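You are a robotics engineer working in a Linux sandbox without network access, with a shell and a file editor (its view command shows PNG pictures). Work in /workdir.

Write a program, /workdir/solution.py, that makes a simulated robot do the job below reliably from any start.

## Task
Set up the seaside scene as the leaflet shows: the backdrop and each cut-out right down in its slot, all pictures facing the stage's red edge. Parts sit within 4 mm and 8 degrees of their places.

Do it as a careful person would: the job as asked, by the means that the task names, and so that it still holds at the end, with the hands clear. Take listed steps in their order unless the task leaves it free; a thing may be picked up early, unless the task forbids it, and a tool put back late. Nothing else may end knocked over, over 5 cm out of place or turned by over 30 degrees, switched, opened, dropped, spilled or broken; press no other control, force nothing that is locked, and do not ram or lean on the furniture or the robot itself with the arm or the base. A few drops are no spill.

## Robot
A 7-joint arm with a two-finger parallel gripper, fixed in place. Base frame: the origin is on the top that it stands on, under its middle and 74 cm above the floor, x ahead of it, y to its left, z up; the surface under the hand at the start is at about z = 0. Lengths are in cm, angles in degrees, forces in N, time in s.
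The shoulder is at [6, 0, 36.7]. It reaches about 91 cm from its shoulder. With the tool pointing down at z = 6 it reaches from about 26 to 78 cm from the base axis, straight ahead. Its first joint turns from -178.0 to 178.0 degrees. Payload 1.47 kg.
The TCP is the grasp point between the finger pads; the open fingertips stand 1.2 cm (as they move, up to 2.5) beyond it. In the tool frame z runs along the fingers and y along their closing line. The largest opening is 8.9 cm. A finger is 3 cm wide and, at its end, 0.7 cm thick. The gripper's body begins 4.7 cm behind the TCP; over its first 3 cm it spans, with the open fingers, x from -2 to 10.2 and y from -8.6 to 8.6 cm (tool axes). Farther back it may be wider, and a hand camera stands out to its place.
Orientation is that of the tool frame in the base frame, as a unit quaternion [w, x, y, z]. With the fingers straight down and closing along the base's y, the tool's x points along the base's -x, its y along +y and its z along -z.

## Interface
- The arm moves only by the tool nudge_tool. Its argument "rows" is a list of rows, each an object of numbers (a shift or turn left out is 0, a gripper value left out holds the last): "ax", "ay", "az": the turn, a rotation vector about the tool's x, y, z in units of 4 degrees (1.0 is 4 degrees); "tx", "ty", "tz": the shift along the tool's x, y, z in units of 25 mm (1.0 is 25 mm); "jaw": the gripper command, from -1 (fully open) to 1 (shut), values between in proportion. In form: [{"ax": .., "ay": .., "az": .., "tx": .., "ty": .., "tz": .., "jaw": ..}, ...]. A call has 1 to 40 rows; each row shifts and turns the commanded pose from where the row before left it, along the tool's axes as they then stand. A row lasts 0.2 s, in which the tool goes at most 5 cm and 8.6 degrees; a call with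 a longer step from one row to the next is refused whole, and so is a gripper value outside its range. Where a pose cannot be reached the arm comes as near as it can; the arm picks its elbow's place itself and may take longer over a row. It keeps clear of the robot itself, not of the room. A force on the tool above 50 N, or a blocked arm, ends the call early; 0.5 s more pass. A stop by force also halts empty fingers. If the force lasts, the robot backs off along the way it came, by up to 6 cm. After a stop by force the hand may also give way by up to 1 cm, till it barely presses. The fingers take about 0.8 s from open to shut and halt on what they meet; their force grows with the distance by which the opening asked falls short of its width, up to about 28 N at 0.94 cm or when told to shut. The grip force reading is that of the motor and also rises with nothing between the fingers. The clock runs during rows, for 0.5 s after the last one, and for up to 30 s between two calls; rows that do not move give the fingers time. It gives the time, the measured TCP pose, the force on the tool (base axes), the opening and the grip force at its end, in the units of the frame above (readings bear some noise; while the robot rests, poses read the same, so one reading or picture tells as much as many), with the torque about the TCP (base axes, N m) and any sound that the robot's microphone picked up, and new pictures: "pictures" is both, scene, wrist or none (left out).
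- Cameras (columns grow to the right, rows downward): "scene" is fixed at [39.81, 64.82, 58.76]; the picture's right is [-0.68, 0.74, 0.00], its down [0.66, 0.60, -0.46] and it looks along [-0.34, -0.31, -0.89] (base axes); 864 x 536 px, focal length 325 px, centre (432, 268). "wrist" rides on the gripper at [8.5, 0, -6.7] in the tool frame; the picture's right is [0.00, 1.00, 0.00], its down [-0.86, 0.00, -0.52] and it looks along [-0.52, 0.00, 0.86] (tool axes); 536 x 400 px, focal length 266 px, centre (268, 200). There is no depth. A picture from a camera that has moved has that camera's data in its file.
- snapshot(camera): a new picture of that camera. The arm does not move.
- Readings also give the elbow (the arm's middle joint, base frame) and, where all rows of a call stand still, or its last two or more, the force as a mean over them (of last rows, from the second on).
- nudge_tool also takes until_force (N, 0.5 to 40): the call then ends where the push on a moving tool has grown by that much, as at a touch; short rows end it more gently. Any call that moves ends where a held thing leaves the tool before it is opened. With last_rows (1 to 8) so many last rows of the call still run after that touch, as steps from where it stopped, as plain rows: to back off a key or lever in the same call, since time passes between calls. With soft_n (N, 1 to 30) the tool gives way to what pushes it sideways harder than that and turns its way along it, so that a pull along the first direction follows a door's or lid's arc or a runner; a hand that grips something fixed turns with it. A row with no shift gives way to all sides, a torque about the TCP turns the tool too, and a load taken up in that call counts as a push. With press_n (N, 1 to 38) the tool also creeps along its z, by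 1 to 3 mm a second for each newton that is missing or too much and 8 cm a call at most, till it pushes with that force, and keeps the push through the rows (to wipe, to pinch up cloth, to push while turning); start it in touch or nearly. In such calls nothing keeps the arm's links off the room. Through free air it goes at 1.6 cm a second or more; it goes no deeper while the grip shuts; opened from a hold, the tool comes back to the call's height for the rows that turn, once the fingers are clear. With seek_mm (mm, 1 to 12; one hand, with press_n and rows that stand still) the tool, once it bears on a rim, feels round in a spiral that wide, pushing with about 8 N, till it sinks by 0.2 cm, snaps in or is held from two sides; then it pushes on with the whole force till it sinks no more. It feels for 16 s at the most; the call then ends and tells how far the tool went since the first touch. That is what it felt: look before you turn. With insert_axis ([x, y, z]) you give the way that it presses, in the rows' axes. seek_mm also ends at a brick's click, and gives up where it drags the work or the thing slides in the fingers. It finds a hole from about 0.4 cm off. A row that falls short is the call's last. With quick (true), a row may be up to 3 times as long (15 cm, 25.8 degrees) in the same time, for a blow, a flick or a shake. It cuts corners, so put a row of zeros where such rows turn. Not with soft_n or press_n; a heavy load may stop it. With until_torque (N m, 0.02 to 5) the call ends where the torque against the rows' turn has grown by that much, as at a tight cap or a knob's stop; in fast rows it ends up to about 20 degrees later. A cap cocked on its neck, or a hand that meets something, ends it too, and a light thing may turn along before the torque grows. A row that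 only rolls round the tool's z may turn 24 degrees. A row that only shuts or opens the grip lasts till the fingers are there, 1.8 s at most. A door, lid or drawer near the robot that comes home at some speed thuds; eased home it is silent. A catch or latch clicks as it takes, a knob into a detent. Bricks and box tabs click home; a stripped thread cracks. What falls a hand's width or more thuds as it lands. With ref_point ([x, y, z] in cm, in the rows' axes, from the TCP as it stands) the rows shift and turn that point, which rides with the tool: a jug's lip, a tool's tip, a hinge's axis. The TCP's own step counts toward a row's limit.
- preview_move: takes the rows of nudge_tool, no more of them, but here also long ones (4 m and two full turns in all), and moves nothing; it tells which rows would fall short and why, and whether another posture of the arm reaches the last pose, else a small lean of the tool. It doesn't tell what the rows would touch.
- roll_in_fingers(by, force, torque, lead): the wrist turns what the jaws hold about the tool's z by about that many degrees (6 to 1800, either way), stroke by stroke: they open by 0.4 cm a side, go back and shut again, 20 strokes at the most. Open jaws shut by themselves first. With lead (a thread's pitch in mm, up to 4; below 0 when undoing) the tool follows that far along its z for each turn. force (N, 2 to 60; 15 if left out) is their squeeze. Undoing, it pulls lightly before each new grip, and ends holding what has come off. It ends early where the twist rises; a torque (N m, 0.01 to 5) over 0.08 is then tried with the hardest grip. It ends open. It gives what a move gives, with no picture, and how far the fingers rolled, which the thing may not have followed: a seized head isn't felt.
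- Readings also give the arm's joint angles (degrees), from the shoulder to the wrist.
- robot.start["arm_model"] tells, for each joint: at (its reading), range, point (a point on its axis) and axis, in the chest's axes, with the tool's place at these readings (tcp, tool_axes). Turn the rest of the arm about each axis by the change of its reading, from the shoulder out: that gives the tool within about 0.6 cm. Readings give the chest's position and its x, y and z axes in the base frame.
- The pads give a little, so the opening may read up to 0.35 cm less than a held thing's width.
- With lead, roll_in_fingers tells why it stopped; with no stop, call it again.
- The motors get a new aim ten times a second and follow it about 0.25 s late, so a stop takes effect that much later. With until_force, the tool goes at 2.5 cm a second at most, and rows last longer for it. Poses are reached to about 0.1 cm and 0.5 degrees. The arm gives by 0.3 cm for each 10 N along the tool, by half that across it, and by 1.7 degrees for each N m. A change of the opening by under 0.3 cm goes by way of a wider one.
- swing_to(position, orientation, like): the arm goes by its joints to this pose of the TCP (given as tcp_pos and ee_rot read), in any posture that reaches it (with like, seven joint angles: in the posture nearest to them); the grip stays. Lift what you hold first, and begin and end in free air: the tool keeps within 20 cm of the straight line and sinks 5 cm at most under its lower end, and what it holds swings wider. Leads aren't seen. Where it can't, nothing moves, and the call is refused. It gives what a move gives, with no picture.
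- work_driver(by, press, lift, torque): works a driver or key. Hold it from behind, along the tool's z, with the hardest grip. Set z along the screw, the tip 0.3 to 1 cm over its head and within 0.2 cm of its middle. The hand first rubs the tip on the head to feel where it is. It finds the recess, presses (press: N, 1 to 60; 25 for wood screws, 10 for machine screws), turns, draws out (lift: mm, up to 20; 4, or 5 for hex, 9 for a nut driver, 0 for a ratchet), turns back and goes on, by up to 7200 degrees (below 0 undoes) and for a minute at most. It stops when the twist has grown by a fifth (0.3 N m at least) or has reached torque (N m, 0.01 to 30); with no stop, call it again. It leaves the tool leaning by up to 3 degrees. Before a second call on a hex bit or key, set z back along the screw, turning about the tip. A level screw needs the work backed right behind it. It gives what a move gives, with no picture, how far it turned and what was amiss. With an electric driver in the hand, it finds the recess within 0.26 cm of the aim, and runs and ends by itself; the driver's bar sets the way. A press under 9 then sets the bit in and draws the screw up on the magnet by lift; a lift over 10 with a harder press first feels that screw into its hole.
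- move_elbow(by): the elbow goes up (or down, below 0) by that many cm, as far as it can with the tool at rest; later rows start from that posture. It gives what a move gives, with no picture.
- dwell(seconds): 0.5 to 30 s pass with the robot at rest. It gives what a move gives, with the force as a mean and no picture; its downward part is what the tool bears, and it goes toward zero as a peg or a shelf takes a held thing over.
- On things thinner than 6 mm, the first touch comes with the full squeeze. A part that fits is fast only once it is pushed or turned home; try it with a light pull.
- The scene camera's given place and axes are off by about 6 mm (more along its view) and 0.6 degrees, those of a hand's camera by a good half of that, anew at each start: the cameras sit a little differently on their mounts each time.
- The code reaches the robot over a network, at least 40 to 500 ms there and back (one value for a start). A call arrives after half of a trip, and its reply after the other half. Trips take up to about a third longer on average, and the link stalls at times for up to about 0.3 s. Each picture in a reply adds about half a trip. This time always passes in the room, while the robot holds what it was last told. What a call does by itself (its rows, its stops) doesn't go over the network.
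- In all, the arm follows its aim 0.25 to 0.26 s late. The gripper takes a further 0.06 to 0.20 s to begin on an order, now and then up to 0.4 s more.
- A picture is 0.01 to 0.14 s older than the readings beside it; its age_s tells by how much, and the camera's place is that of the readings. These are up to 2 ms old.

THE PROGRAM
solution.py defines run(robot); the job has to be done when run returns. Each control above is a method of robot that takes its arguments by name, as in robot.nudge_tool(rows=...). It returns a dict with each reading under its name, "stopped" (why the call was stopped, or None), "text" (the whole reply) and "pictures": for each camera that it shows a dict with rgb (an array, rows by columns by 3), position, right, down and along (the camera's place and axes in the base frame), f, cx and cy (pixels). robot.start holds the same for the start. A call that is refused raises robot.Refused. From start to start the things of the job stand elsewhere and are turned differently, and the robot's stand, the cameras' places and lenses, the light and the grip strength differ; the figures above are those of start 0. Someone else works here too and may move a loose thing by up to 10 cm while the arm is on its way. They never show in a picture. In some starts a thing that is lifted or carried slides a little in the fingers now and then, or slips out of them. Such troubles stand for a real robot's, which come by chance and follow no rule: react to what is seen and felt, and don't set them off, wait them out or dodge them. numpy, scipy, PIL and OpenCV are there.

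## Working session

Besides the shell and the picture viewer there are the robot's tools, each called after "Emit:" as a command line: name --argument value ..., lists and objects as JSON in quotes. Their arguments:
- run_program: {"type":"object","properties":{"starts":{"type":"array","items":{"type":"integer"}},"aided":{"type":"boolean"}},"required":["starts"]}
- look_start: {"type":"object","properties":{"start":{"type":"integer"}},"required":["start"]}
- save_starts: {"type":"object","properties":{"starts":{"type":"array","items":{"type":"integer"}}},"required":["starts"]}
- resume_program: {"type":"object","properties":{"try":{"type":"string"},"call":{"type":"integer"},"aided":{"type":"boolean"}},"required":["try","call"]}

Start 0 reads:
clock: 0.0
tcp_pos: [25.61, 41.72, 29.1]
ee_rot: [0.0, 0.0, 1.0, 0.0]
contact_force: [0.2, 0.5, -0.2]
wrist_torque: [0.02, 0.0, -0.02]
finger_gap: 8.88
grasp_force: 0.0
joint angles: [58.9, 0.6, 5.9, 122.4, -0.1, 57.0, -115.2]
elbow: [8.41, 5.2, 65.78]
chest position: [0.01, 0.01, 36.68]
chest axes: [[1.0, 0.0004, 0.0], [-0.0004, 1.0, 0.0], [0.0, 0.0, 1.0]]
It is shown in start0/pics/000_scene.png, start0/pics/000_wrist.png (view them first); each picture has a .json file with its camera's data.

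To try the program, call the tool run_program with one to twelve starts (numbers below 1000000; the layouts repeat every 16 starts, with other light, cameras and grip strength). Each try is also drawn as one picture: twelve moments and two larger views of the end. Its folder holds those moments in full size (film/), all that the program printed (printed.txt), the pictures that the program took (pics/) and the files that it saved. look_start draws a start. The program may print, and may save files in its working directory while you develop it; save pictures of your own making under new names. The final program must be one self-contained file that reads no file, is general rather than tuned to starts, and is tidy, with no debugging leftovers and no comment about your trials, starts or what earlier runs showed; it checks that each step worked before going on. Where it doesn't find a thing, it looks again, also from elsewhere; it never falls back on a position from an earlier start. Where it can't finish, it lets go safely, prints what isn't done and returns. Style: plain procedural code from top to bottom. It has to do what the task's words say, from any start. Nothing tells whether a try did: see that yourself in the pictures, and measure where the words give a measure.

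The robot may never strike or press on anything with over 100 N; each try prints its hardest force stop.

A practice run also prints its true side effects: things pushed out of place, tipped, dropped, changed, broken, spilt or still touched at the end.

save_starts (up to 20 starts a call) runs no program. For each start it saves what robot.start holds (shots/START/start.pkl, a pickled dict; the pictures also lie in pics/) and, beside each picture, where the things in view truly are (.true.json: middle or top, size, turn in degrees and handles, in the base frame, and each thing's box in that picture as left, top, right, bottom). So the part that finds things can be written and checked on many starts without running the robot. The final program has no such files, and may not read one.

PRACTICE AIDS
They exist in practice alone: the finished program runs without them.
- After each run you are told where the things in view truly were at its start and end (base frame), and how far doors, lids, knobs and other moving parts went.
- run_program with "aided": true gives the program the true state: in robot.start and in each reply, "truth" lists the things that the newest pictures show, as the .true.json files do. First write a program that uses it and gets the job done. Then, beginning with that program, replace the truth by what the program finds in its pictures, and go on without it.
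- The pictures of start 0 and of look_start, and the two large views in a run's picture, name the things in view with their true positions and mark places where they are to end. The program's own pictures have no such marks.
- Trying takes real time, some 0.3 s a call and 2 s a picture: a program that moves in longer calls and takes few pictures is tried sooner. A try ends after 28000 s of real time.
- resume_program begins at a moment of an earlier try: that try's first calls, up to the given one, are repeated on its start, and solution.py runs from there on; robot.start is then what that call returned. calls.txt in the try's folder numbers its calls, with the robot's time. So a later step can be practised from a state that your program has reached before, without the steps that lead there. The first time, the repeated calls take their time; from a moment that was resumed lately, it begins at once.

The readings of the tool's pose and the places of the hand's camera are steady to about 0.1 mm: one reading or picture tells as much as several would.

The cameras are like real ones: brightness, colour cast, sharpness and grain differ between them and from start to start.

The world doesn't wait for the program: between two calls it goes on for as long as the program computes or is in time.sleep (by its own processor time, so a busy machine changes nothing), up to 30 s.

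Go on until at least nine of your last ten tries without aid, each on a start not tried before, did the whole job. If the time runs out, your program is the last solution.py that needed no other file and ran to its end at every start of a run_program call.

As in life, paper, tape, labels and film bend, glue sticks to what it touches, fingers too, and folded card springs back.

```bash
cd /workdir; ls -laR . | head -50; cat start0/pics/*.json; nproc; free -g
```

```text
.:
total 16
drwxr-xr-x  4 agent agent 4096 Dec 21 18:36 .
drwxr-xr-x 22 root  root  4096 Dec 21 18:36 ..
drwxr-xr-x  2 agent agent 4096 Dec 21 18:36 pics
drwxr-xr-x  3 agent agent 4096 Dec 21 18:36 start0

./pics:
total 8
drwxr-xr-x 2 agent agent 4096 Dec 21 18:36 .
drwxr-xr-x 4 agent agent 4096 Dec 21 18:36 ..

./start0:
total 12
drwxr-xr-x 3 agent agent 4096 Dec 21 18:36 .
drwxr-xr-x 4 agent agent 4096 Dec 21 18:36 ..
drwxr-xr-x 2 agent agent 4096 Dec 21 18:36 pics

./start0/pics:
total 900
drwxr-xr-x 2 agent agent   4096 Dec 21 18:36 .
drwxr-xr-x 3 agent agent   4096 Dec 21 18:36 ..
-rw-r--r-- 1 agent agent    195 Jan  1  1970 000_scene.json
-rw-r--r-- 1 agent agent 617731 Jan  1  1970 000_scene.png
-rw-r--r-- 1 agent agent    193 Jan  1  1970 000_wrist.json
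-rw-r--r-- 1 agent agent 286013 Jan  1  1970 000_wrist.png
{"position": [39.81, 64.82, 58.76], "right": [-0.6752, 0.7377, 0.0], "down": [0.6558, 0.6003, -0.4577], "along": [-0.3377, -0.3091, -0.8891], "f": 325.1, "cx": 432.0, "cy": 268.0, "age_s": 0.107}{"position": [17.13, 41.71, 35.81], "right": [-0.0008, 1.0, -0.0001], "down": [0.8566, 0.0006, 0.5161], "along": [0.5161, 0.0003, -0.8566], "f": 265.5, "cx": 268.0, "cy": 200.0, "age_s": 0.103}2
               total        used        free      shared  buff/cache   available
Mem:               3           0           3           0           0           3
Swap:              0           0           0
```

View /workdir/start0/pics/000_scene.png

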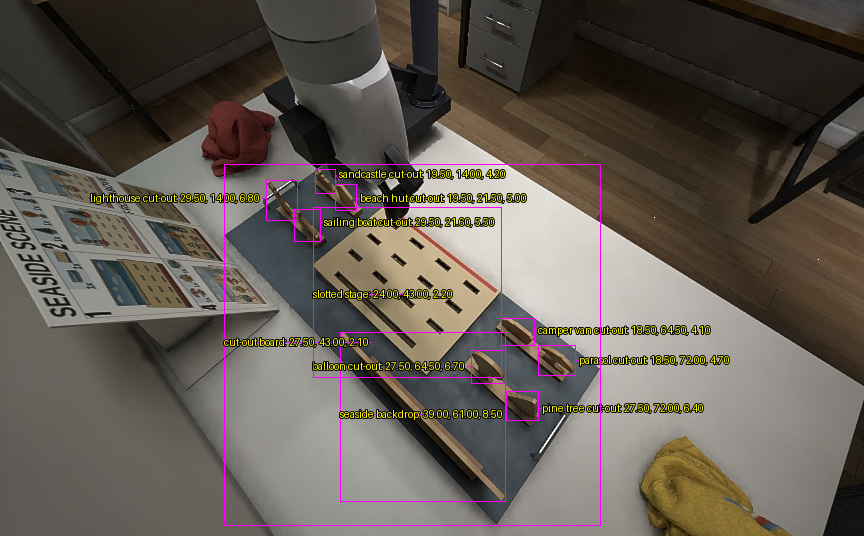

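View /workdir/start0/pics/000_wrist.png

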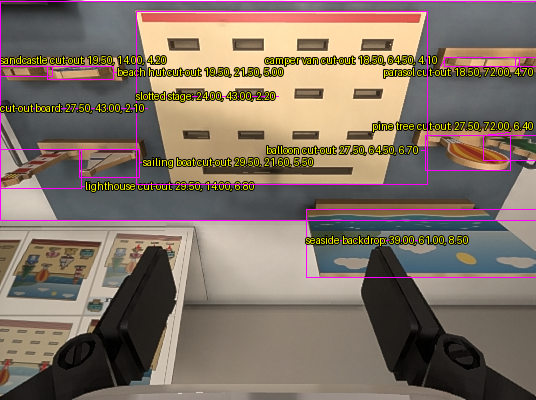

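Emit:
save_starts --starts '[0,1,2,3,4,5,6,7,8,9,10,11,12,13,14,15]'

```text
shots/0: start.pkl, pics/000_scene.true.json, pics/000_wrist.true.json
shots/1: start.pkl, pics/000_scene.true.json, pics/000_wrist.true.json
shots/2: start.pkl, pics/000_scene.true.json, pics/000_wrist.true.json
shots/3: start.pkl, pics/000_scene.true.json, pics/000_wrist.true.json
shots/4: start.pkl, pics/000_scene.true.json, pics/000_wrist.true.json
shots/5: start.pkl, pics/000_scene.true.json, pics/000_wrist.true.json
shots/6: start.pkl, pics/000_scene.true.json, pics/000_wrist.true.json
shots/7: start.pkl, pics/000_scene.true.json, pics/000_wrist.true.json
shots/8: start.pkl, pics/000_scene.true.json, pics/000_wrist.true.json
shots/9: start.pkl, pics/000_scene.true.json, pics/000_wrist.true.json
shots/10: start.pkl, pics/000_scene.true.json, pics/000_wrist.true.json
shots/11: start.pkl, pics/000_scene.true.json, pics/000_wrist.true.json
shots/12: start.pkl, pics/000_scene.true.json, pics/000_wrist.true.json
shots/13: start.pkl, pics/000_scene.true.json, pics/000_wrist.true.json
shots/14: start.pkl, pics/000_scene.true.json, pics/000_wrist.true.json
shots/15: start.pkl, pics/000_scene.true.json, pics/000_wrist.true.json
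```

Emit:
look_start --start 1

```text
clock: 0.0
tcp_pos: [26.94, 24.68, 32.23]
ee_rot: [0.0, 0.0, 1.0, 0.0]
contact_force: [-0.6, -0.5, 0.9]
wrist_torque: [-0.02, 0.03, -0.01]
finger_gap: 8.9
grasp_force: 0.1
joint angles: [42.3, -28.8, 6.5, 144.5, 3.5, 64.2, -133.5]
elbow: [-1.22, -6.19, 64.75]
chest position: [-0.01, -0.03, 36.69]
chest axes: [[1.0, 0.0004, 0.0], [-0.0004, 1.0, 0.0], [0.0, 0.0, 1.0]]
pictures: runs/002_start1/pics/000_scene.png, runs/002_start1/pics/000_wrist.png
```

```bash
cd /workdir; ls -R shots/0; cat shots/0/pics/000_scene.true.json; echo; cat shots/0/pics/000_wrist.true.json; python3 -c "
import pickle
d=pickle.load(open('shots/0/start.pkl','rb'))
for k,v in d.items():
    if k!='pictures': print(k, v)
print({k:{a:(b if a!='rgb' else b.shape) for a,b in v.items()} for k,v in d['pictures'].items()})
"; python3 -c "import cv2, numpy, scipy, sys; print(cv2.__version__, numpy.__version__, scipy.__version__, sys.version)"; pip list 2>/dev/null
```

```text
shots/0:
pics
start.pkl

shots/0/pics:
000_scene.json
000_scene.png
000_scene.true.json
000_wrist.json
000_wrist.png
000_wrist.true.json
{"time_s": 0.0, "things": [{"name": "seaside backdrop", "centre": [39.0, 61.0, 8.5], "size": [27.0, 0.6, 14.4], "yaw": -90.0, "tilt": 0, "foot_top_z": [1.3, 15.7], "box": [340, 332, 505, 501]}, {"name": "lighthouse cut-out", "centre": [29.5, 14.0, 6.8], "size": [4.7, 0.6, 11.1], "yaw": -90.0, "tilt": 0, "foot_top_z": [1.3, 12.4], "box": [266, 180, 297, 220]}, {"name": "balloon cut-out", "centre": [27.5, 64.5, 6.7], "size": [5.5, 0.6, 10.9], "yaw": -90.0, "tilt": 0, "foot_top_z": [1.3, 12.2], "box": [471, 350, 505, 383]}, {"name": "pine tree cut-out", "centre": [27.5, 72.0, 6.4], "size": [5.5, 0.6, 10.3], "yaw": -90.0, "tilt": 0, "foot_top_z": [1.3, 11.6], "box":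 [506, 391, 538, 420]}, {"name": "sailing boat cut-out", "centre": [29.5, 21.6, 5.5], "size": [5.8, 0.6, 8.5], "yaw": -90.0, "tilt": 0, "foot_top_z": [1.3, 9.8], "box": [294, 209, 320, 241]}, {"name": "beach hut cut-out", "centre": [19.5, 21.5, 5.0], "size": [5.3, 0.6, 7.4], "yaw": -90.0, "tilt": 0, "foot_top_z": [1.3, 8.7], "box": [335, 184, 356, 210]}, {"name": "camper van cut-out", "centre": [18.5, 64.5, 4.1], "size": [5.7, 0.6, 5.6], "yaw": -90.0, "tilt": 0, "foot_top_z": [1.3, 6.9], "box": [501, 318, 534, 345]}, {"name": "sandcastle cut-out", "centre": [19.5, 14.0, 4.2], "size": [5.5, 0.6, 5.9], "yaw": -90.0, "tilt": 0, "foot_top_z": [1.3, 7.2], "box": [315, 169, 335, 193]}, {"name": "parasol cut-out", "centre": [18.5, 72.0, 4.7], "size": [5.7, 0.6, 6.9], "yaw": -90.0, "tilt": 0, "foot_top_z": [1.3, 8.2], "box": [538, 345, 575, 375]}, {"name": "slotted stage", "centre": [24.0, 43.0, 2.2], "size": [30.0, 20.0, 2.2], "yaw": -90.0, "tilt": 0, "foot_top_z": [1.1, 3.3], "box": [313, 207, 501, 377]}, {"name": "cut-out board", "centre": [27.5, 43.0, 2.1], "size": [72.0, 29.0, 4.2], "yaw": -90.0, "tilt": 0, "foot_top_z": [0.0, 4.2], "box": [224, 164, 600, 525]}]}
{"time_s": 0.0, "things": [{"name": "seaside backdrop", "centre": [39.0, 61.0, 8.5], "size": [27.0, 0.6, 14.4], "yaw": -90.0, "tilt": 0, "foot_top_z": [1.3, 15.7], "box": [306, 209, 536, 277]}, {"name": "lighthouse cut-out", "centre": [29.5, 14.0, 6.8], "size": [4.7, 0.6, 11.1], "yaw": -90.0, "tilt": 0, "foot_top_z": [1.3, 12.4], "box": [0, 149, 81, 188]}, {"name": "balloon cut-out", "centre": [27.5, 64.5, 6.7], "size": [5.5, 0.6, 10.9], "yaw": -90.0, "tilt": 0, "foot_top_z": [1.3, 12.2], "box": [425, 135, 510, 170]}, {"name": "pine tree cut-out", "centre": [27.5, 72.0, 6.4], "size": [5.5, 0.6, 10.3], "yaw": -90.0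, "tilt": 0, "foot_top_z": [1.3, 11.6], "box": [483, 135, 536, 160]}, {"name": "sailing boat cut-out", "centre": [29.5, 21.6, 5.5], "size": [5.8, 0.6, 8.5], "yaw": -90.0, "tilt": 0, "foot_top_z": [1.3, 9.8], "box": [79, 149, 139, 177]}, {"name": "beach hut cut-out", "centre": [19.5, 21.5, 5.0], "size": [5.3, 0.6, 7.4], "yaw": -90.0, "tilt": 0, "foot_top_z": [1.3, 8.7], "box": [47, 66, 113, 79]}, {"name": "camper van cut-out", "centre": [18.5, 64.5, 4.1], "size": [5.7, 0.6, 5.6], "yaw": -90.0, "tilt": 0, "foot_top_z": [1.3, 6.9], "box": [444, 57, 519, 66]}, {"name": "sandcastle cut-out", "centre": [19.5, 14.0, 4.2], "size": [5.5, 0.6, 5.9], "yaw": -90.0, "tilt": 0, "foot_top_z": [1.3, 7.2], "box": [0, 66, 52, 76]}, {"name": "parasol cut-out", "centre": [18.5, 72.0, 4.7], "size": [5.7, 0.6, 6.9], "yaw": -90.0, "tilt": 0, "foot_top_z": [1.3, 8.2], "box": [515, 57, 536, 66]}, {"name": "slotted stage", "centre": [24.0, 43.0, 2.2], "size": [30.0, 20.0, 2.2], "yaw": -90.0, "tilt": 0, "foot_top_z": [1.1, 3.3], "box": [136, 11, 427, 184]}, {"name": "cut-out board", "centre": [27.5, 43.0, 2.1], "size": [72.0, 29.0, 4.2], "yaw": -90.0, "tilt": 0, "foot_top_z": [0.0, 4.2], "box": [0, 1, 536, 220]}]}stopped None
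text clock: 0.0
tcp_pos: [25.61, 41.72, 29.1]
ee_rot: [0.0, 0.0, 1.0, 0.0]
contact_force: [0.2, 0.5, -0.2]
wrist_torque: [0.02, 0.0, -0.02]
finger_gap: 8.88
grasp_force: 0.0
joint angles: [58.9, 0.6, 5.9, 122.4, -0.1, 57.0, -115.2]
elbow: [8.41, 5.2, 65.78]
chest position: [0.01, 0.01, 36.68]
chest axes: [[1.0, 0.0004, 0.0], [-0.0004, 1.0, 0.0], [0.0, 0.0, 1.0]]
clock 0.0
tcp_pos [25.61, 41.72, 29.1]
ee_rot [0.0, 0.0, 1.0, 0.0]
contact_force [0.2, 0.5, -0.2]
wrist_torque [0.02, 0.0, -0.02]
finger_gap 8.88
grasp_force 0.0
joint angles [58.9, 0.6, 5.9, 122.4, -0.1, 57.0, -115.2]
elbow [8.41, 5.2, 65.78]
chest position [0.01, 0.01, 36.68]
chest axes [[1.0, 0.0004, 0.0], [-0.0004, 1.0, 0.0], [0.0, 0.0, 1.0]]
arm_model {'at': [58.91, 0.61, 5.92, 122.42, -0.08, 56.97, -115.15], 'range': [[-175.0, 175.0], [-116.0, 118.0], [-175.0, 175.0], [-3.0, 181.0], [-175.0, 175.0], [-95.0, 178.0], [-175.0, 175.0]], 'point': [[6.0, 0.0, 0.0], [6.0, 0.0, 0.0], [6.16, 0.27, 29.3], [8.39, 5.02, 29.25], [22.39, 34.84, 17.08], [22.39, 34.84, 17.08], [25.62, 41.72, 7.38]], 'axis': [[0.0, 0.0, 1.0], [-0.8564, 0.5164, 0.0], [0.0055, 0.0092, 0.9999], [-0.905, 0.4254, 0.0011], [0.3561, 0.759, -0.545], [-0.9053, 0.4247, -0.0001], [0.0001, 0.0, -1.0]], 'slides': [False, False, False, False, False, False, False], 'tcp': [25.62, 41.72, -7.6], 'tool_axes': [[-1.0, -0.0004, -0.0001], [-0.0004, 1.0, 0.0], [0.0001, 0.0, -1.0]]}
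{'scene': {'position': array([39.81, 64.82, 58.76]), 'right': array([-0.6752,  0.7377,  0.    ]), 'down': array([ 0.6558,  0.6003, -0.4577]), 'along': array([-0.3377, -0.3091, -0.8891]), 'f': 325.1, 'cx': 432.0, 'cy': 268.0, 'age_s': 0.107, 'rgb': (536, 864, 3)}, 'wrist': {'position': array([17.13, 41.71, 35.81]), 'right': array([-8.e-04,  1.e+00, -1.e-04]), 'down': array([8.566e-01, 6.000e-04, 5.161e-01]), 'along': array([ 5.161e-01,  3.000e-04, -8.566e-01]), 'f': 265.5, 'cx': 268.0, 'cy': 200.0, 'age_s': 0.103, 'rgb': (400, 536, 3)}}
4.12.0 2.3.5 1.16.1 3.13.15 (main, Aug  5 2026, 12:25:43) [GCC 15.3.0]
```

View /workdir/runs/002_start1/pics/000_scene.png

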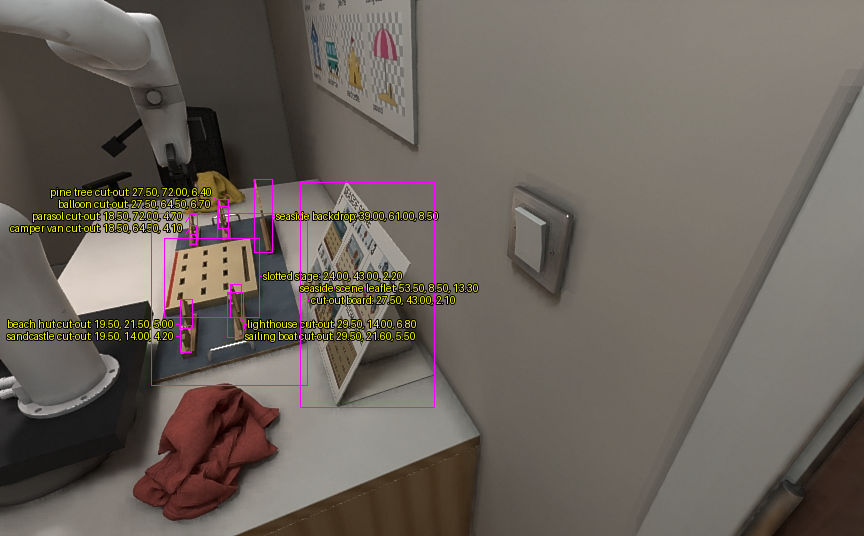

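View /workdir/runs/002_start1/pics/000_wrist.png

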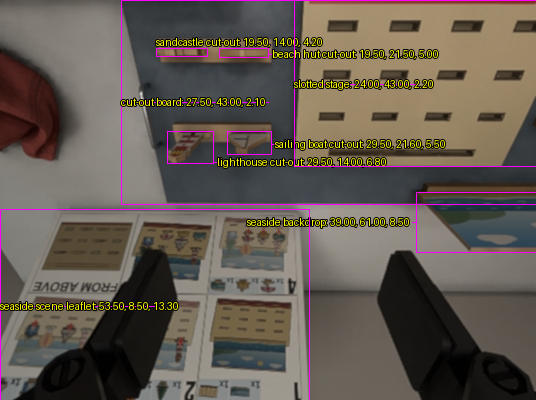

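```bash
cd /workdir; python3 -c "
import json,pickle
import numpy as np
for s in range(16):
    d=pickle.load(open(f'shots/{s}/start.pkl','rb'))
    print('==',s,d['tcp_pos'],d['ee_rot'],d['joint angles'] if 'joint angles' in d else '', d['pictures']['scene']['position'], d['pictures']['scene']['f'], d['pictures']['wrist']['f'], d['pictures']['wrist']['rgb'].shape, d['pictures']['scene']['rgb'].shape)
    T={}
    for c in ['scene','wrist']:
        for t in json.load(open(f'shots/{s}/pics/000_{c}.true.json'))['things']: T[t['name']]=t
    for n,t in T.items(): print('   ',n,t['centre'],t['size'],t['yaw'],t['tilt'], {k:v for k,v in t.items() if k not in ('name','centre','size','yaw','tilt','box','foot_top_z')})
"
python3 -c "
from PIL import Image
for c,(w,h),n in [('scene',(864,536),2),('wrist',(536,400),4)]:
  for k in range(0,16,n*n if c=='wrist' else 4):
    pass
W=Image.new('RGB',(536*4,400*4))
for s in range(16): W.paste(Image.open(f'shots/{s}/pics/000_wrist.png'),(536*(s%4),400*(s//4)))
W.save('pics/all_wrist.png')
W=Image.new('RGB',(540*4,335*4))
for s in range(16): W.paste(Image.open(f'shots/{s}/pics/000_scene.png').resize((540,335)),(540*(s%4),335*(s//4)))
W.save('pics/all_scene.png')
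"
```

```text
== 0 [25.61, 41.72, 29.1] [0.0, 0.0, 1.0, 0.0] [58.9, 0.6, 5.9, 122.4, -0.1, 57.0, -115.2] [39.81 64.82 58.76] 325.1 265.5 (400, 536, 3) (536, 864, 3)
    seaside backdrop [39.0, 61.0, 8.5] [27.0, 0.6, 14.4] -90.0 0 {}
    lighthouse cut-out [29.5, 14.0, 6.8] [4.7, 0.6, 11.1] -90.0 0 {}
    balloon cut-out [27.5, 64.5, 6.7] [5.5, 0.6, 10.9] -90.0 0 {}
    pine tree cut-out [27.5, 72.0, 6.4] [5.5, 0.6, 10.3] -90.0 0 {}
    sailing boat cut-out [29.5, 21.6, 5.5] [5.8, 0.6, 8.5] -90.0 0 {}
    beach hut cut-out [19.5, 21.5, 5.0] [5.3, 0.6, 7.4] -90.0 0 {}
    camper van cut-out [18.5, 64.5, 4.1] [5.7, 0.6, 5.6] -90.0 0 {}
    sandcastle cut-out [19.5, 14.0, 4.2] [5.5, 0.6, 5.9] -90.0 0 {}
    parasol cut-out [18.5, 72.0, 4.7] [5.7, 0.6, 6.9] -90.0 0 {}
    slotted stage [24.0, 43.0, 2.2] [30.0, 20.0, 2.2] -90.0 0 {}
    cut-out board [27.5, 43.0, 2.1] [72.0, 29.0, 4.2] -90.0 0 {}
== 1 [26.94, 24.68, 32.23] [0.0, 0.0, 1.0, 0.0] [42.3, -28.8, 6.5, 144.5, 3.5, 64.2, -133.5] [ 40.2  -64.54  58.97] 407.4 265.5 (400, 536, 3) (536, 864, 3)
    seaside backdrop [39.0, 61.0, 8.5] [27.0, 0.6, 14.4] -90.0 0 {}
    lighthouse cut-out [29.5, 14.0, 6.8] [4.7, 0.6, 11.1] -90.0 0 {}
    balloon cut-out [27.5, 64.5, 6.7] [5.5, 0.6, 10.9] -90.0 0 {}
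    pine tree cut-out [27.5, 72.0, 6.4] [5.5, 0.6, 10.3] -90.0 0 {}
    sailing boat cut-out [29.5, 21.6, 5.5] [5.8, 0.6, 8.5] -90.0 0 {}
    beach hut cut-out [19.5, 21.5, 5.0] [5.3, 0.6, 7.4] -90.0 0 {}
    camper van cut-out [18.5, 64.5, 4.1] [5.7, 0.6, 5.6] -90.0 0 {}
    sandcastle cut-out [19.5, 14.0, 4.2] [5.5, 0.6, 5.9] -90.0 0 {}
    parasol cut-out [18.5, 72.0, 4.7] [5.7, 0.6, 6.9] -90.0 0 {}
    slotted stage [24.0, 43.0, 2.2] [30.0, 20.0, 2.2] -90.0 0 {}
    cut-out board [27.5, 43.0, 2.1] [72.0, 29.0, 4.2] -90.0 0 {}
    seaside scene leaflet [53.5, 8.5, 13.3] [42.0, 19.3, 26.5] -90.0 0 {}
== 2 [-1.06, 42.67, 35.53] [0.0, 0.0, 1.0, 0.0] [93.1, -8.1, 6.0, 121.0, 0.9, 67.0, -81.4] [39.71 50.03 74.76] 399.3 265.5 (400, 536, 3) (536, 864, 3)
    seaside backdrop [39.0, 61.0, 8.5] [27.0, 0.6, 14.4] -90.0 0 {}
    lighthouse cut-out [29.5, 14.0, 6.8] [4.7, 0.6, 11.1] -90.0 0 {}
    balloon cut-out [27.5, 64.5, 6.7] [5.5, 0.6, 10.9] -90.0 0 {}
    pine tree cut-out [27.5, 72.0, 6.4] [5.5, 0.6, 10.3] -90.0 0 {}
    sailing boat cut-out [29.5, 21.6, 5.5] [5.8, 0.6, 8.5] -90.0 0 {}
    beach hut cut-out [19.5, 21.5, 5.0] [5.3, 0.6, 7.4] -90.0 0 {}
    camper van cut-out [18.5, 64.5, 4.1] [5.7, 0.6, 5.6] -90.0 0 {}
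    sandcastle cut-out [19.5, 14.0, 4.2] [5.5, 0.6, 5.9] -90.0 0 {}
    parasol cut-out [18.5, 72.0, 4.7] [5.7, 0.6, 6.9] -90.0 0 {}
    slotted stage [24.0, 43.0, 2.2] [30.0, 20.0, 2.2] -90.0 0 {}
== 3 [16.7, 36.94, 27.34] [0.0, 0.0, 1.0, 0.0] [67.0, -12.4, 6.6, 139.4, 1.8, 53.0, -107.6] [39.73 64.79 58.8 ] 411.1 265.5 (400, 536, 3) (536, 864, 3)
    seaside backdrop [39.0, 46.0, 8.5] [27.0, 0.6, 14.4] -90.0 0 {}
    lighthouse cut-out [29.5, -1.0, 6.8] [4.7, 0.6, 11.1] -90.0 0 {}
    balloon cut-out [27.5, 49.5, 6.7] [5.5, 0.6, 10.9] -90.0 0 {}
    pine tree cut-out [27.5, 57.0, 6.4] [5.5, 0.6, 10.3] -90.0 0 {}
    sailing boat cut-out [29.5, 6.6, 5.5] [5.8, 0.6, 8.5] -90.0 0 {}
    beach hut cut-out [19.5, 6.5, 5.0] [5.3, 0.6, 7.4] -90.0 0 {}
    camper van cut-out [18.5, 49.5, 4.1] [5.7, 0.6, 5.6] -90.0 0 {}
    sandcastle cut-out [19.5, -1.0, 4.2] [5.5, 0.6, 5.9] -90.0 0 {}
    parasol cut-out [18.5, 57.0, 4.7] [5.7, 0.6, 6.9] -90.0 0 {}
    slotted stage [24.0, 28.0, 2.2] [30.0, 20.0, 2.2] -90.0 0 {}
    cut-out board [27.5, 28.0, 2.1] [72.0, 29.0, 4.2] -90.0 0 {}
== 4 [41.86, 19.71, 35.64] [0.0, 0.0, 1.0, 0.0] [60.8, -14.5, -29.3, 125.3, -7.6, 67.7, -144.8] [39.74 64.84 74.78] 346.3 265.5 (400, 536, 3) (536, 864, 3)
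    seaside backdrop [39.0, 61.0, 8.5] [27.0, 0.6, 14.4] -90.0 0 {}
    lighthouse cut-out [29.5, 14.0, 6.8] [4.7, 0.6, 11.1] -90.0 0 {}
    balloon cut-out [27.5, 64.5, 6.7] [5.5, 0.6, 10.9] -90.0 0 {}
    pine tree cut-out [27.5, 72.0, 6.4] [5.5, 0.6, 10.3] -90.0 0 {}
    sailing boat cut-out [29.5, 21.6, 5.5] [5.8, 0.6, 8.5] -90.0 0 {}
    beach hut cut-out [19.5, 21.5, 5.0] [5.3, 0.6, 7.4] -90.0 0 {}
    camper van cut-out [18.5, 64.5, 4.1] [5.7, 0.6, 5.6] -90.0 0 {}
    sandcastle cut-out [19.5, 14.0, 4.2] [5.5, 0.6, 5.9] -90.0 0 {}
    parasol cut-out [18.5, 72.0, 4.7] [5.7, 0.6, 6.9] -90.0 0 {}
    seaside scene leaflet [54.5, 3.3, 13.3] [42.0, 19.3, 26.5] -91.0 0 {}
    slotted stage [24.0, 43.0, 2.2] [30.0, 20.0, 2.2] -90.0 0 {}
    cut-out board [27.5, 43.0, 2.1] [72.0, 29.0, 4.2] -90.0 0 {}
== 5 [42.44, 32.42, 32.07] [0.0, 0.0, 1.0, 0.0] [34.7, 3.8, 7.1, 113.5, -0.5, 62.6, -138.0] [ 5.37 64.86 58.84] 423.3 265.5 (400, 536, 3) (536, 864, 3)
    seaside backdrop [44.0, 56.0, 8.5] [27.0, 0.6, 14.4] -90.0 0 {}
    lighthouse cut-out [34.5, 9.0, 6.8] [4.7, 0.6, 11.1] -90.0 0 {}
    balloon cut-out [32.5, 59.5, 6.7] [5.5, 0.6, 10.9] -90.0 0 {}
    pine tree cut-out [32.5, 67.0, 6.4] [5.5, 0.6, 10.3] -90.0 0 {}
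    sailing boat cut-out [34.5, 16.6, 5.5] [5.8, 0.6, 8.5] -90.0 0 {}
    beach hut cut-out [24.5, 16.5, 5.0] [5.3, 0.6, 7.4] -90.0 0 {}
    camper van cut-out [23.5, 59.5, 4.1] [5.7, 0.6, 5.6] -90.0 0 {}
    sandcastle cut-out [24.5, 9.0, 4.2] [5.5, 0.6, 5.9] -90.0 0 {}
    parasol cut-out [23.5, 67.0, 4.7] [5.7, 0.6, 6.9] -90.0 0 {}
    slotted stage [29.0, 38.0, 2.2] [30.0, 20.0, 2.2] -90.0 0 {}
    cut-out board [32.5, 38.0, 2.1] [72.0, 29.0, 4.2] -90.0 0 {}
    seaside scene leaflet [58.5, 2.3, 13.3] [42.0, 19.3, 26.5] -90.0 0 {}
== 6 [41.76, 33.29, 33.14] [0.0, 0.0, 1.0, 0.0] [35.8, 3.5, 7.3, 112.1, -0.5, 64.4, -136.7] [ 5.16 64.7  58.8 ] 310.0 265.5 (400, 536, 3) (536, 864, 3)
    seaside backdrop [39.0, 61.0, 8.5] [27.0, 0.6, 14.4] -90.0 0 {}
    lighthouse cut-out [29.5, 14.0, 6.8] [4.7, 0.6, 11.1] -90.0 0 {}
    balloon cut-out [27.5, 64.5, 6.7] [5.5, 0.6, 10.9] -90.0 0 {}
    pine tree cut-out [27.5, 72.0, 6.4] [5.5, 0.6, 10.3] -90.0 0 {}
    sailing boat cut-out [29.5, 21.6, 5.5] [5.8, 0.6, 8.5] -90.0 0 {}
    beach hut cut-out [19.5, 21.5, 5.0] [5.3, 0.6, 7.4] -90.0 0 {}
    camper van cut-out [18.5, 64.5, 4.1] [5.7, 0.6, 5.6] -90.0 0 {}
    sandcastle cut-out [19.5, 14.0, 4.2] [5.5, 0.6, 5.9] -90.0 0 {}
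    parasol cut-out [18.5, 72.0, 4.7] [5.7, 0.6, 6.9] -90.0 0 {}
    cut-out board [27.5, 43.0, 2.1] [72.0, 29.0, 4.2] -90.0 0 {}
    slotted stage [24.0, 43.0, 2.2] [30.0, 20.0, 2.2] -90.0 0 {}
    seaside scene leaflet [54.4, 8.2, 13.3] [42.0, 19.3, 26.5] -89.0 0 {}
== 7 [29.24, 34.95, 29.84] [0.0, 0.0, 1.0, 0.0] [50.5, -7.6, 5.7, 130.2, 0.9, 57.4, -124.4] [  5.15 -64.45  59.16] 428.4 265.5 (400, 536, 3) (536, 864, 3)
    seaside backdrop [44.0, 56.0, 8.5] [27.0, 0.6, 14.4] -90.0 0 {}
    lighthouse cut-out [34.5, 9.0, 6.8] [4.7, 0.6, 11.1] -90.0 0 {}
    balloon cut-out [32.5, 59.5, 6.7] [5.5, 0.6, 10.9] -90.0 0 {}
    pine tree cut-out [32.5, 67.0, 6.4] [5.5, 0.6, 10.3] -90.0 0 {}
    sailing boat cut-out [34.5, 16.6, 5.5] [5.8, 0.6, 8.5] -90.0 0 {}
    beach hut cut-out [24.5, 16.5, 5.0] [5.3, 0.6, 7.4] -90.0 0 {}
    camper van cut-out [23.5, 59.5, 4.1] [5.7, 0.6, 5.6] -90.0 0 {}
    sandcastle cut-out [24.5, 9.0, 4.2] [5.5, 0.6, 5.9] -90.0 0 {}
    parasol cut-out [23.5, 67.0, 4.7] [5.7, 0.6, 6.9] -90.0 0 {}
    slotted stage [29.0, 38.0, 2.2] [30.0, 20.0, 2.2] -90.0 0 {}
    cut-out board [32.5, 38.0, 2.1] [72.0, 29.0, 4.2] -90.0 0 {}
== 8 [5.35, 41.64, 28.74] [0.0, 0.0, 1.0, 0.0] [84.9, -7.5, 5.9, 131.9, 0.9, 55.5, -89.9] [39.73 50.1  58.76] 322.6 265.5 (400, 536, 3) (536, 864, 3)
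    seaside backdrop [39.0, 61.0, 8.5] [27.0, 0.6, 14.4] -90.0 0 {}
    lighthouse cut-out [29.5, 14.0, 6.8] [4.7, 0.6, 11.1] -90.0 0 {}
    balloon cut-out [27.5, 64.5, 6.7] [5.5, 0.6, 10.9] -90.0 0 {}
    pine tree cut-out [27.5, 72.0, 6.4] [5.5, 0.6, 10.3] -90.0 0 {}
    sailing boat cut-out [29.5, 21.6, 5.5] [5.8, 0.6, 8.5] -90.0 0 {}
    beach hut cut-out [19.5, 21.5, 5.0] [5.3, 0.6, 7.4] -90.0 0 {}
    camper van cut-out [18.5, 64.5, 4.1] [5.7, 0.6, 5.6] -90.0 0 {}
    sandcastle cut-out [19.5, 14.0, 4.2] [5.5, 0.6, 5.9] -90.0 0 {}
    parasol cut-out [18.5, 72.0, 4.7] [5.7, 0.6, 6.9] -90.0 0 {}
    slotted stage [24.0, 43.0, 2.2] [30.0, 20.0, 2.2] -90.0 0 {}
    cut-out board [27.5, 43.0, 2.1] [72.0, 29.0, 4.2] -90.0 0 {}
== 9 [8.35, 48.29, 26.48] [0.0, 0.0, 1.0, 0.0] [81.6, 6.6, 5.7, 119.7, -0.8, 53.7, -92.2] [ 40.1  -49.44  59.16] 344.6 265.5 (400, 536, 3) (536, 864, 3)
    seaside backdrop [39.0, 61.0, 8.5] [27.0, 0.6, 14.4] -90.0 0 {}
    lighthouse cut-out [29.5, 14.0, 6.8] [4.7, 0.6, 11.1] -90.0 0 {}
    balloon cut-out [27.5, 64.5, 6.7] [5.5, 0.6, 10.9] -90.0 0 {}
    pine tree cut-out [27.5, 72.0, 6.4] [5.5, 0.6, 10.3] -90.0 0 {}
    sailing boat cut-out [29.5, 21.6, 5.5] [5.8, 0.6, 8.5] -90.0 0 {}
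    beach hut cut-out [19.5, 21.5, 5.0] [5.3, 0.6, 7.4] -90.0 0 {}
    camper van cut-out [18.5, 64.5, 4.1] [5.7, 0.6, 5.6] -90.0 0 {}
    sandcastle cut-out [19.5, 14.0, 4.2] [5.5, 0.6, 5.9] -90.0 0 {}
    parasol cut-out [18.5, 72.0, 4.7] [5.7, 0.6, 6.9] -90.0 0 {}
    slotted stage [24.0, 43.0, 2.2] [30.0, 20.0, 2.2] -90.0 0 {}
    cut-out board [27.5, 43.0, 2.1] [72.0, 29.0, 4.2] -90.0 0 {}
== 10 [17.86, 37.58, 33.22] [0.0, 0.0, 1.0, 0.0] [66.4, -14.6, 5.7, 131.2, 1.6, 63.3, -108.9] [ 39.88 -49.28  58.92] 341.1 265.5 (400, 536, 3) (536, 864, 3)
    seaside backdrop [39.0, 61.0, 8.5] [27.0, 0.6, 14.4] -90.0 0 {}
    lighthouse cut-out [29.5, 14.0, 6.8] [4.7, 0.6, 11.1] -90.0 0 {}
    balloon cut-out [27.5, 64.5, 6.7] [5.5, 0.6, 10.9] -90.0 0 {}
    pine tree cut-out [27.5, 72.0, 6.4] [5.5, 0.6, 10.3] -90.0 0 {}
    sailing boat cut-out [29.5, 21.6, 5.5] [5.8, 0.6, 8.5] -90.0 0 {}
    beach hut cut-out [19.5, 21.5, 5.0] [5.3, 0.6, 7.4] -90.0 0 {}
    camper van cut-out [18.5, 64.5, 4.1] [5.7, 0.6, 5.6] -90.0 0 {}
    sandcastle cut-out [19.5, 14.0, 4.2] [5.5, 0.6, 5.9] -90.0 0 {}
    parasol cut-out [18.5, 72.0, 4.7] [5.7, 0.6, 6.9] -90.0 0 {}
    slotted stage [24.0, 43.0, 2.2] [30.0, 20.0, 2.2] -90.0 0 {}
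    cut-out board [27.5, 43.0, 2.1] [72.0, 29.0, 4.2] -90.0 0 {}
== 11 [45.88, 27.29, 31.74] [0.0, 0.0, 1.0, 0.0] [22.4, 3.2, 12.2, 114.9, -0.8, 62.0, -145.0] [ 5.08 64.79 74.73] 323.0 265.5 (400, 536, 3) (536, 864, 3)
    seaside backdrop [39.0, 61.0, 8.5] [27.0, 0.6, 14.4] -90.0 0 {}
    lighthouse cut-out [29.5, 14.0, 6.8] [4.7, 0.6, 11.1] -90.0 0 {}
    balloon cut-out [27.5, 64.5, 6.7] [5.5, 0.6, 10.9] -90.0 0 {}
    pine tree cut-out [27.5, 72.0, 6.4] [5.5, 0.6, 10.3] -90.0 0 {}
    sailing boat cut-out [29.5, 21.6, 5.5] [5.8, 0.6, 8.5] -90.0 0 {}
    beach hut cut-out [19.5, 21.5, 5.0] [5.3, 0.6, 7.4] -90.0 0 {}
    camper van cut-out [18.5, 64.5, 4.1] [5.7, 0.6, 5.6] -90.0 0 {}
    sandcastle cut-out [19.5, 14.0, 4.2] [5.5, 0.6, 5.9] -90.0 0 {}
    parasol cut-out [18.5, 72.0, 4.7] [5.7, 0.6, 6.9] -90.0 0 {}
    seaside scene leaflet [54.0, 8.5, 13.3] [42.0, 19.3, 26.5] -90.0 0 {}
    cut-out board [27.5, 43.0, 2.1] [72.0, 29.0, 4.2] -90.0 0 {}
    slotted stage [24.0, 43.0, 2.2] [30.0, 20.0, 2.2] -90.0 0 {}
== 12 [-10.29, 40.37, 33.44] [0.0, 0.0, 1.0, 0.0] [105.1, -6.7, 6.5, 123.0, 0.9, 63.7, -68.8] [39.76 64.73 58.81] 322.0 265.5 (400, 536, 3) (536, 864, 3)
    seaside backdrop [39.0, 61.0, 8.5] [27.0, 0.6, 14.4] -90.0 0 {}
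    lighthouse cut-out [29.5, 14.0, 6.8] [4.7, 0.6, 11.1] -90.0 0 {}
    balloon cut-out [27.5, 64.5, 6.7] [5.5, 0.6, 10.9] -90.0 0 {}
    pine tree cut-out [27.5, 72.0, 6.4] [5.5, 0.6, 10.3] -90.0 0 {}
    sailing boat cut-out [29.5, 21.6, 5.5] [5.8, 0.6, 8.5] -90.0 0 {}
    beach hut cut-out [19.5, 21.5, 5.0] [5.3, 0.6, 7.4] -90.0 0 {}
    camper van cut-out [18.5, 64.5, 4.1] [5.7, 0.6, 5.6] -90.0 0 {}
    sandcastle cut-out [19.5, 14.0, 4.2] [5.5, 0.6, 5.9] -90.0 0 {}
    parasol cut-out [18.5, 72.0, 4.7] [5.7, 0.6, 6.9] -90.0 0 {}
== 13 [33.33, 37.8, 31.11] [0.0, 0.0, 1.0, 0.0] [48.4, 0.4, 5.7, 119.2, 0.0, 60.4, -125.8] [ 5.37 65.   58.82] 369.0 265.5 (400, 536, 3) (536, 864, 3)
    seaside backdrop [39.0, 61.0, 8.5] [27.0, 0.6, 14.4] -90.0 0 {}
    lighthouse cut-out [29.5, 14.0, 6.8] [4.7, 0.6, 11.1] -90.0 0 {}
    balloon cut-out [27.5, 64.5, 6.7] [5.5, 0.6, 10.9] -90.0 0 {}
    pine tree cut-out [27.5, 72.0, 6.4] [5.5, 0.6, 10.3] -90.0 0 {}
    sailing boat cut-out [29.5, 21.6, 5.5] [5.8, 0.6, 8.5] -90.0 0 {}
    beach hut cut-out [19.5, 21.5, 5.0] [5.3, 0.6, 7.4] -90.0 0 {}
    camper van cut-out [18.5, 64.5, 4.1] [5.7, 0.6, 5.6] -90.0 0 {}
    sandcastle cut-out [19.5, 14.0, 4.2] [5.5, 0.6, 5.9] -90.0 0 {}
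    parasol cut-out [18.5, 72.0, 4.7] [5.7, 0.6, 6.9] -90.0 0 {}
    slotted stage [24.0, 43.0, 2.2] [30.0, 20.0, 2.2] -90.0 0 {}
    cut-out board [27.5, 43.0, 2.1] [72.0, 29.0, 4.2] -90.0 0 {}
    seaside scene leaflet [54.0, 8.5, 13.3] [42.0, 19.3, 26.5] -90.0 0 {}
== 14 [12.94, 48.93, 26.97] [0.0, 0.0, 1.0, 0.0] [75.9, 8.1, 6.2, 117.0, -1.1, 55.0, -97.3] [ 40.2  -64.51  59.02] 384.0 265.5 (400, 536, 3) (536, 864, 3)
    seaside backdrop [39.0, 61.0, 8.5] [27.0, 0.6, 14.4] -90.0 0 {}
    lighthouse cut-out [29.5, 14.0, 6.8] [4.7, 0.6, 11.1] -90.0 0 {}
    balloon cut-out [27.5, 64.5, 6.7] [5.5, 0.6, 10.9] -90.0 0 {}
    pine tree cut-out [27.5, 72.0, 6.4] [5.5, 0.6, 10.3] -90.0 0 {}
    sailing boat cut-out [29.5, 21.6, 5.5] [5.8, 0.6, 8.5] -90.0 0 {}
    beach hut cut-out [19.5, 21.5, 5.0] [5.3, 0.6, 7.4] -90.0 0 {}
    camper van cut-out [18.5, 64.5, 4.1] [5.7, 0.6, 5.6] -90.0 0 {}
    sandcastle cut-out [19.5, 14.0, 4.2] [5.5, 0.6, 5.9] -90.0 0 {}
    parasol cut-out [18.5, 72.0, 4.7] [5.7, 0.6, 6.9] -90.0 0 {}
    slotted stage [24.0, 43.0, 2.2] [30.0, 20.0, 2.2] -90.0 0 {}
    cut-out board [27.5, 43.0, 2.1] [72.0, 29.0, 4.2] -90.0 0 {}
== 15 [6.96, 51.27, 29.8] [0.0, 0.0, 1.0, 0.0] [83.1, 9.7, 6.1, 110.0, -1.2, 60.3, -90.2] [ 39.97 -49.5   58.98] 355.6 265.5 (400, 536, 3) (536, 864, 3)
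    seaside backdrop [39.0, 61.0, 8.5] [27.0, 0.6, 14.4] -90.0 0 {}
    lighthouse cut-out [29.5, 14.0, 6.8] [4.7, 0.6, 11.1] -90.0 0 {}
    balloon cut-out [27.5, 64.5, 6.7] [5.5, 0.6, 10.9] -90.0 0 {}
    pine tree cut-out [27.5, 72.0, 6.4] [5.5, 0.6, 10.3] -90.0 0 {}
    sailing boat cut-out [29.5, 21.6, 5.5] [5.8, 0.6, 8.5] -90.0 0 {}
    beach hut cut-out [19.5, 21.5, 5.0] [5.3, 0.6, 7.4] -90.0 0 {}
    camper van cut-out [18.5, 64.5, 4.1] [5.7, 0.6, 5.6] -90.0 0 {}
    sandcastle cut-out [19.5, 14.0, 4.2] [5.5, 0.6, 5.9] -90.0 0 {}
    parasol cut-out [18.5, 72.0, 4.7] [5.7, 0.6, 6.9] -90.0 0 {}
    slotted stage [24.0, 43.0, 2.2] [30.0, 20.0, 2.2] -90.0 0 {}
    cut-out board [27.5, 43.0, 2.1] [72.0, 29.0, 4.2] -90.0 0 {}
```

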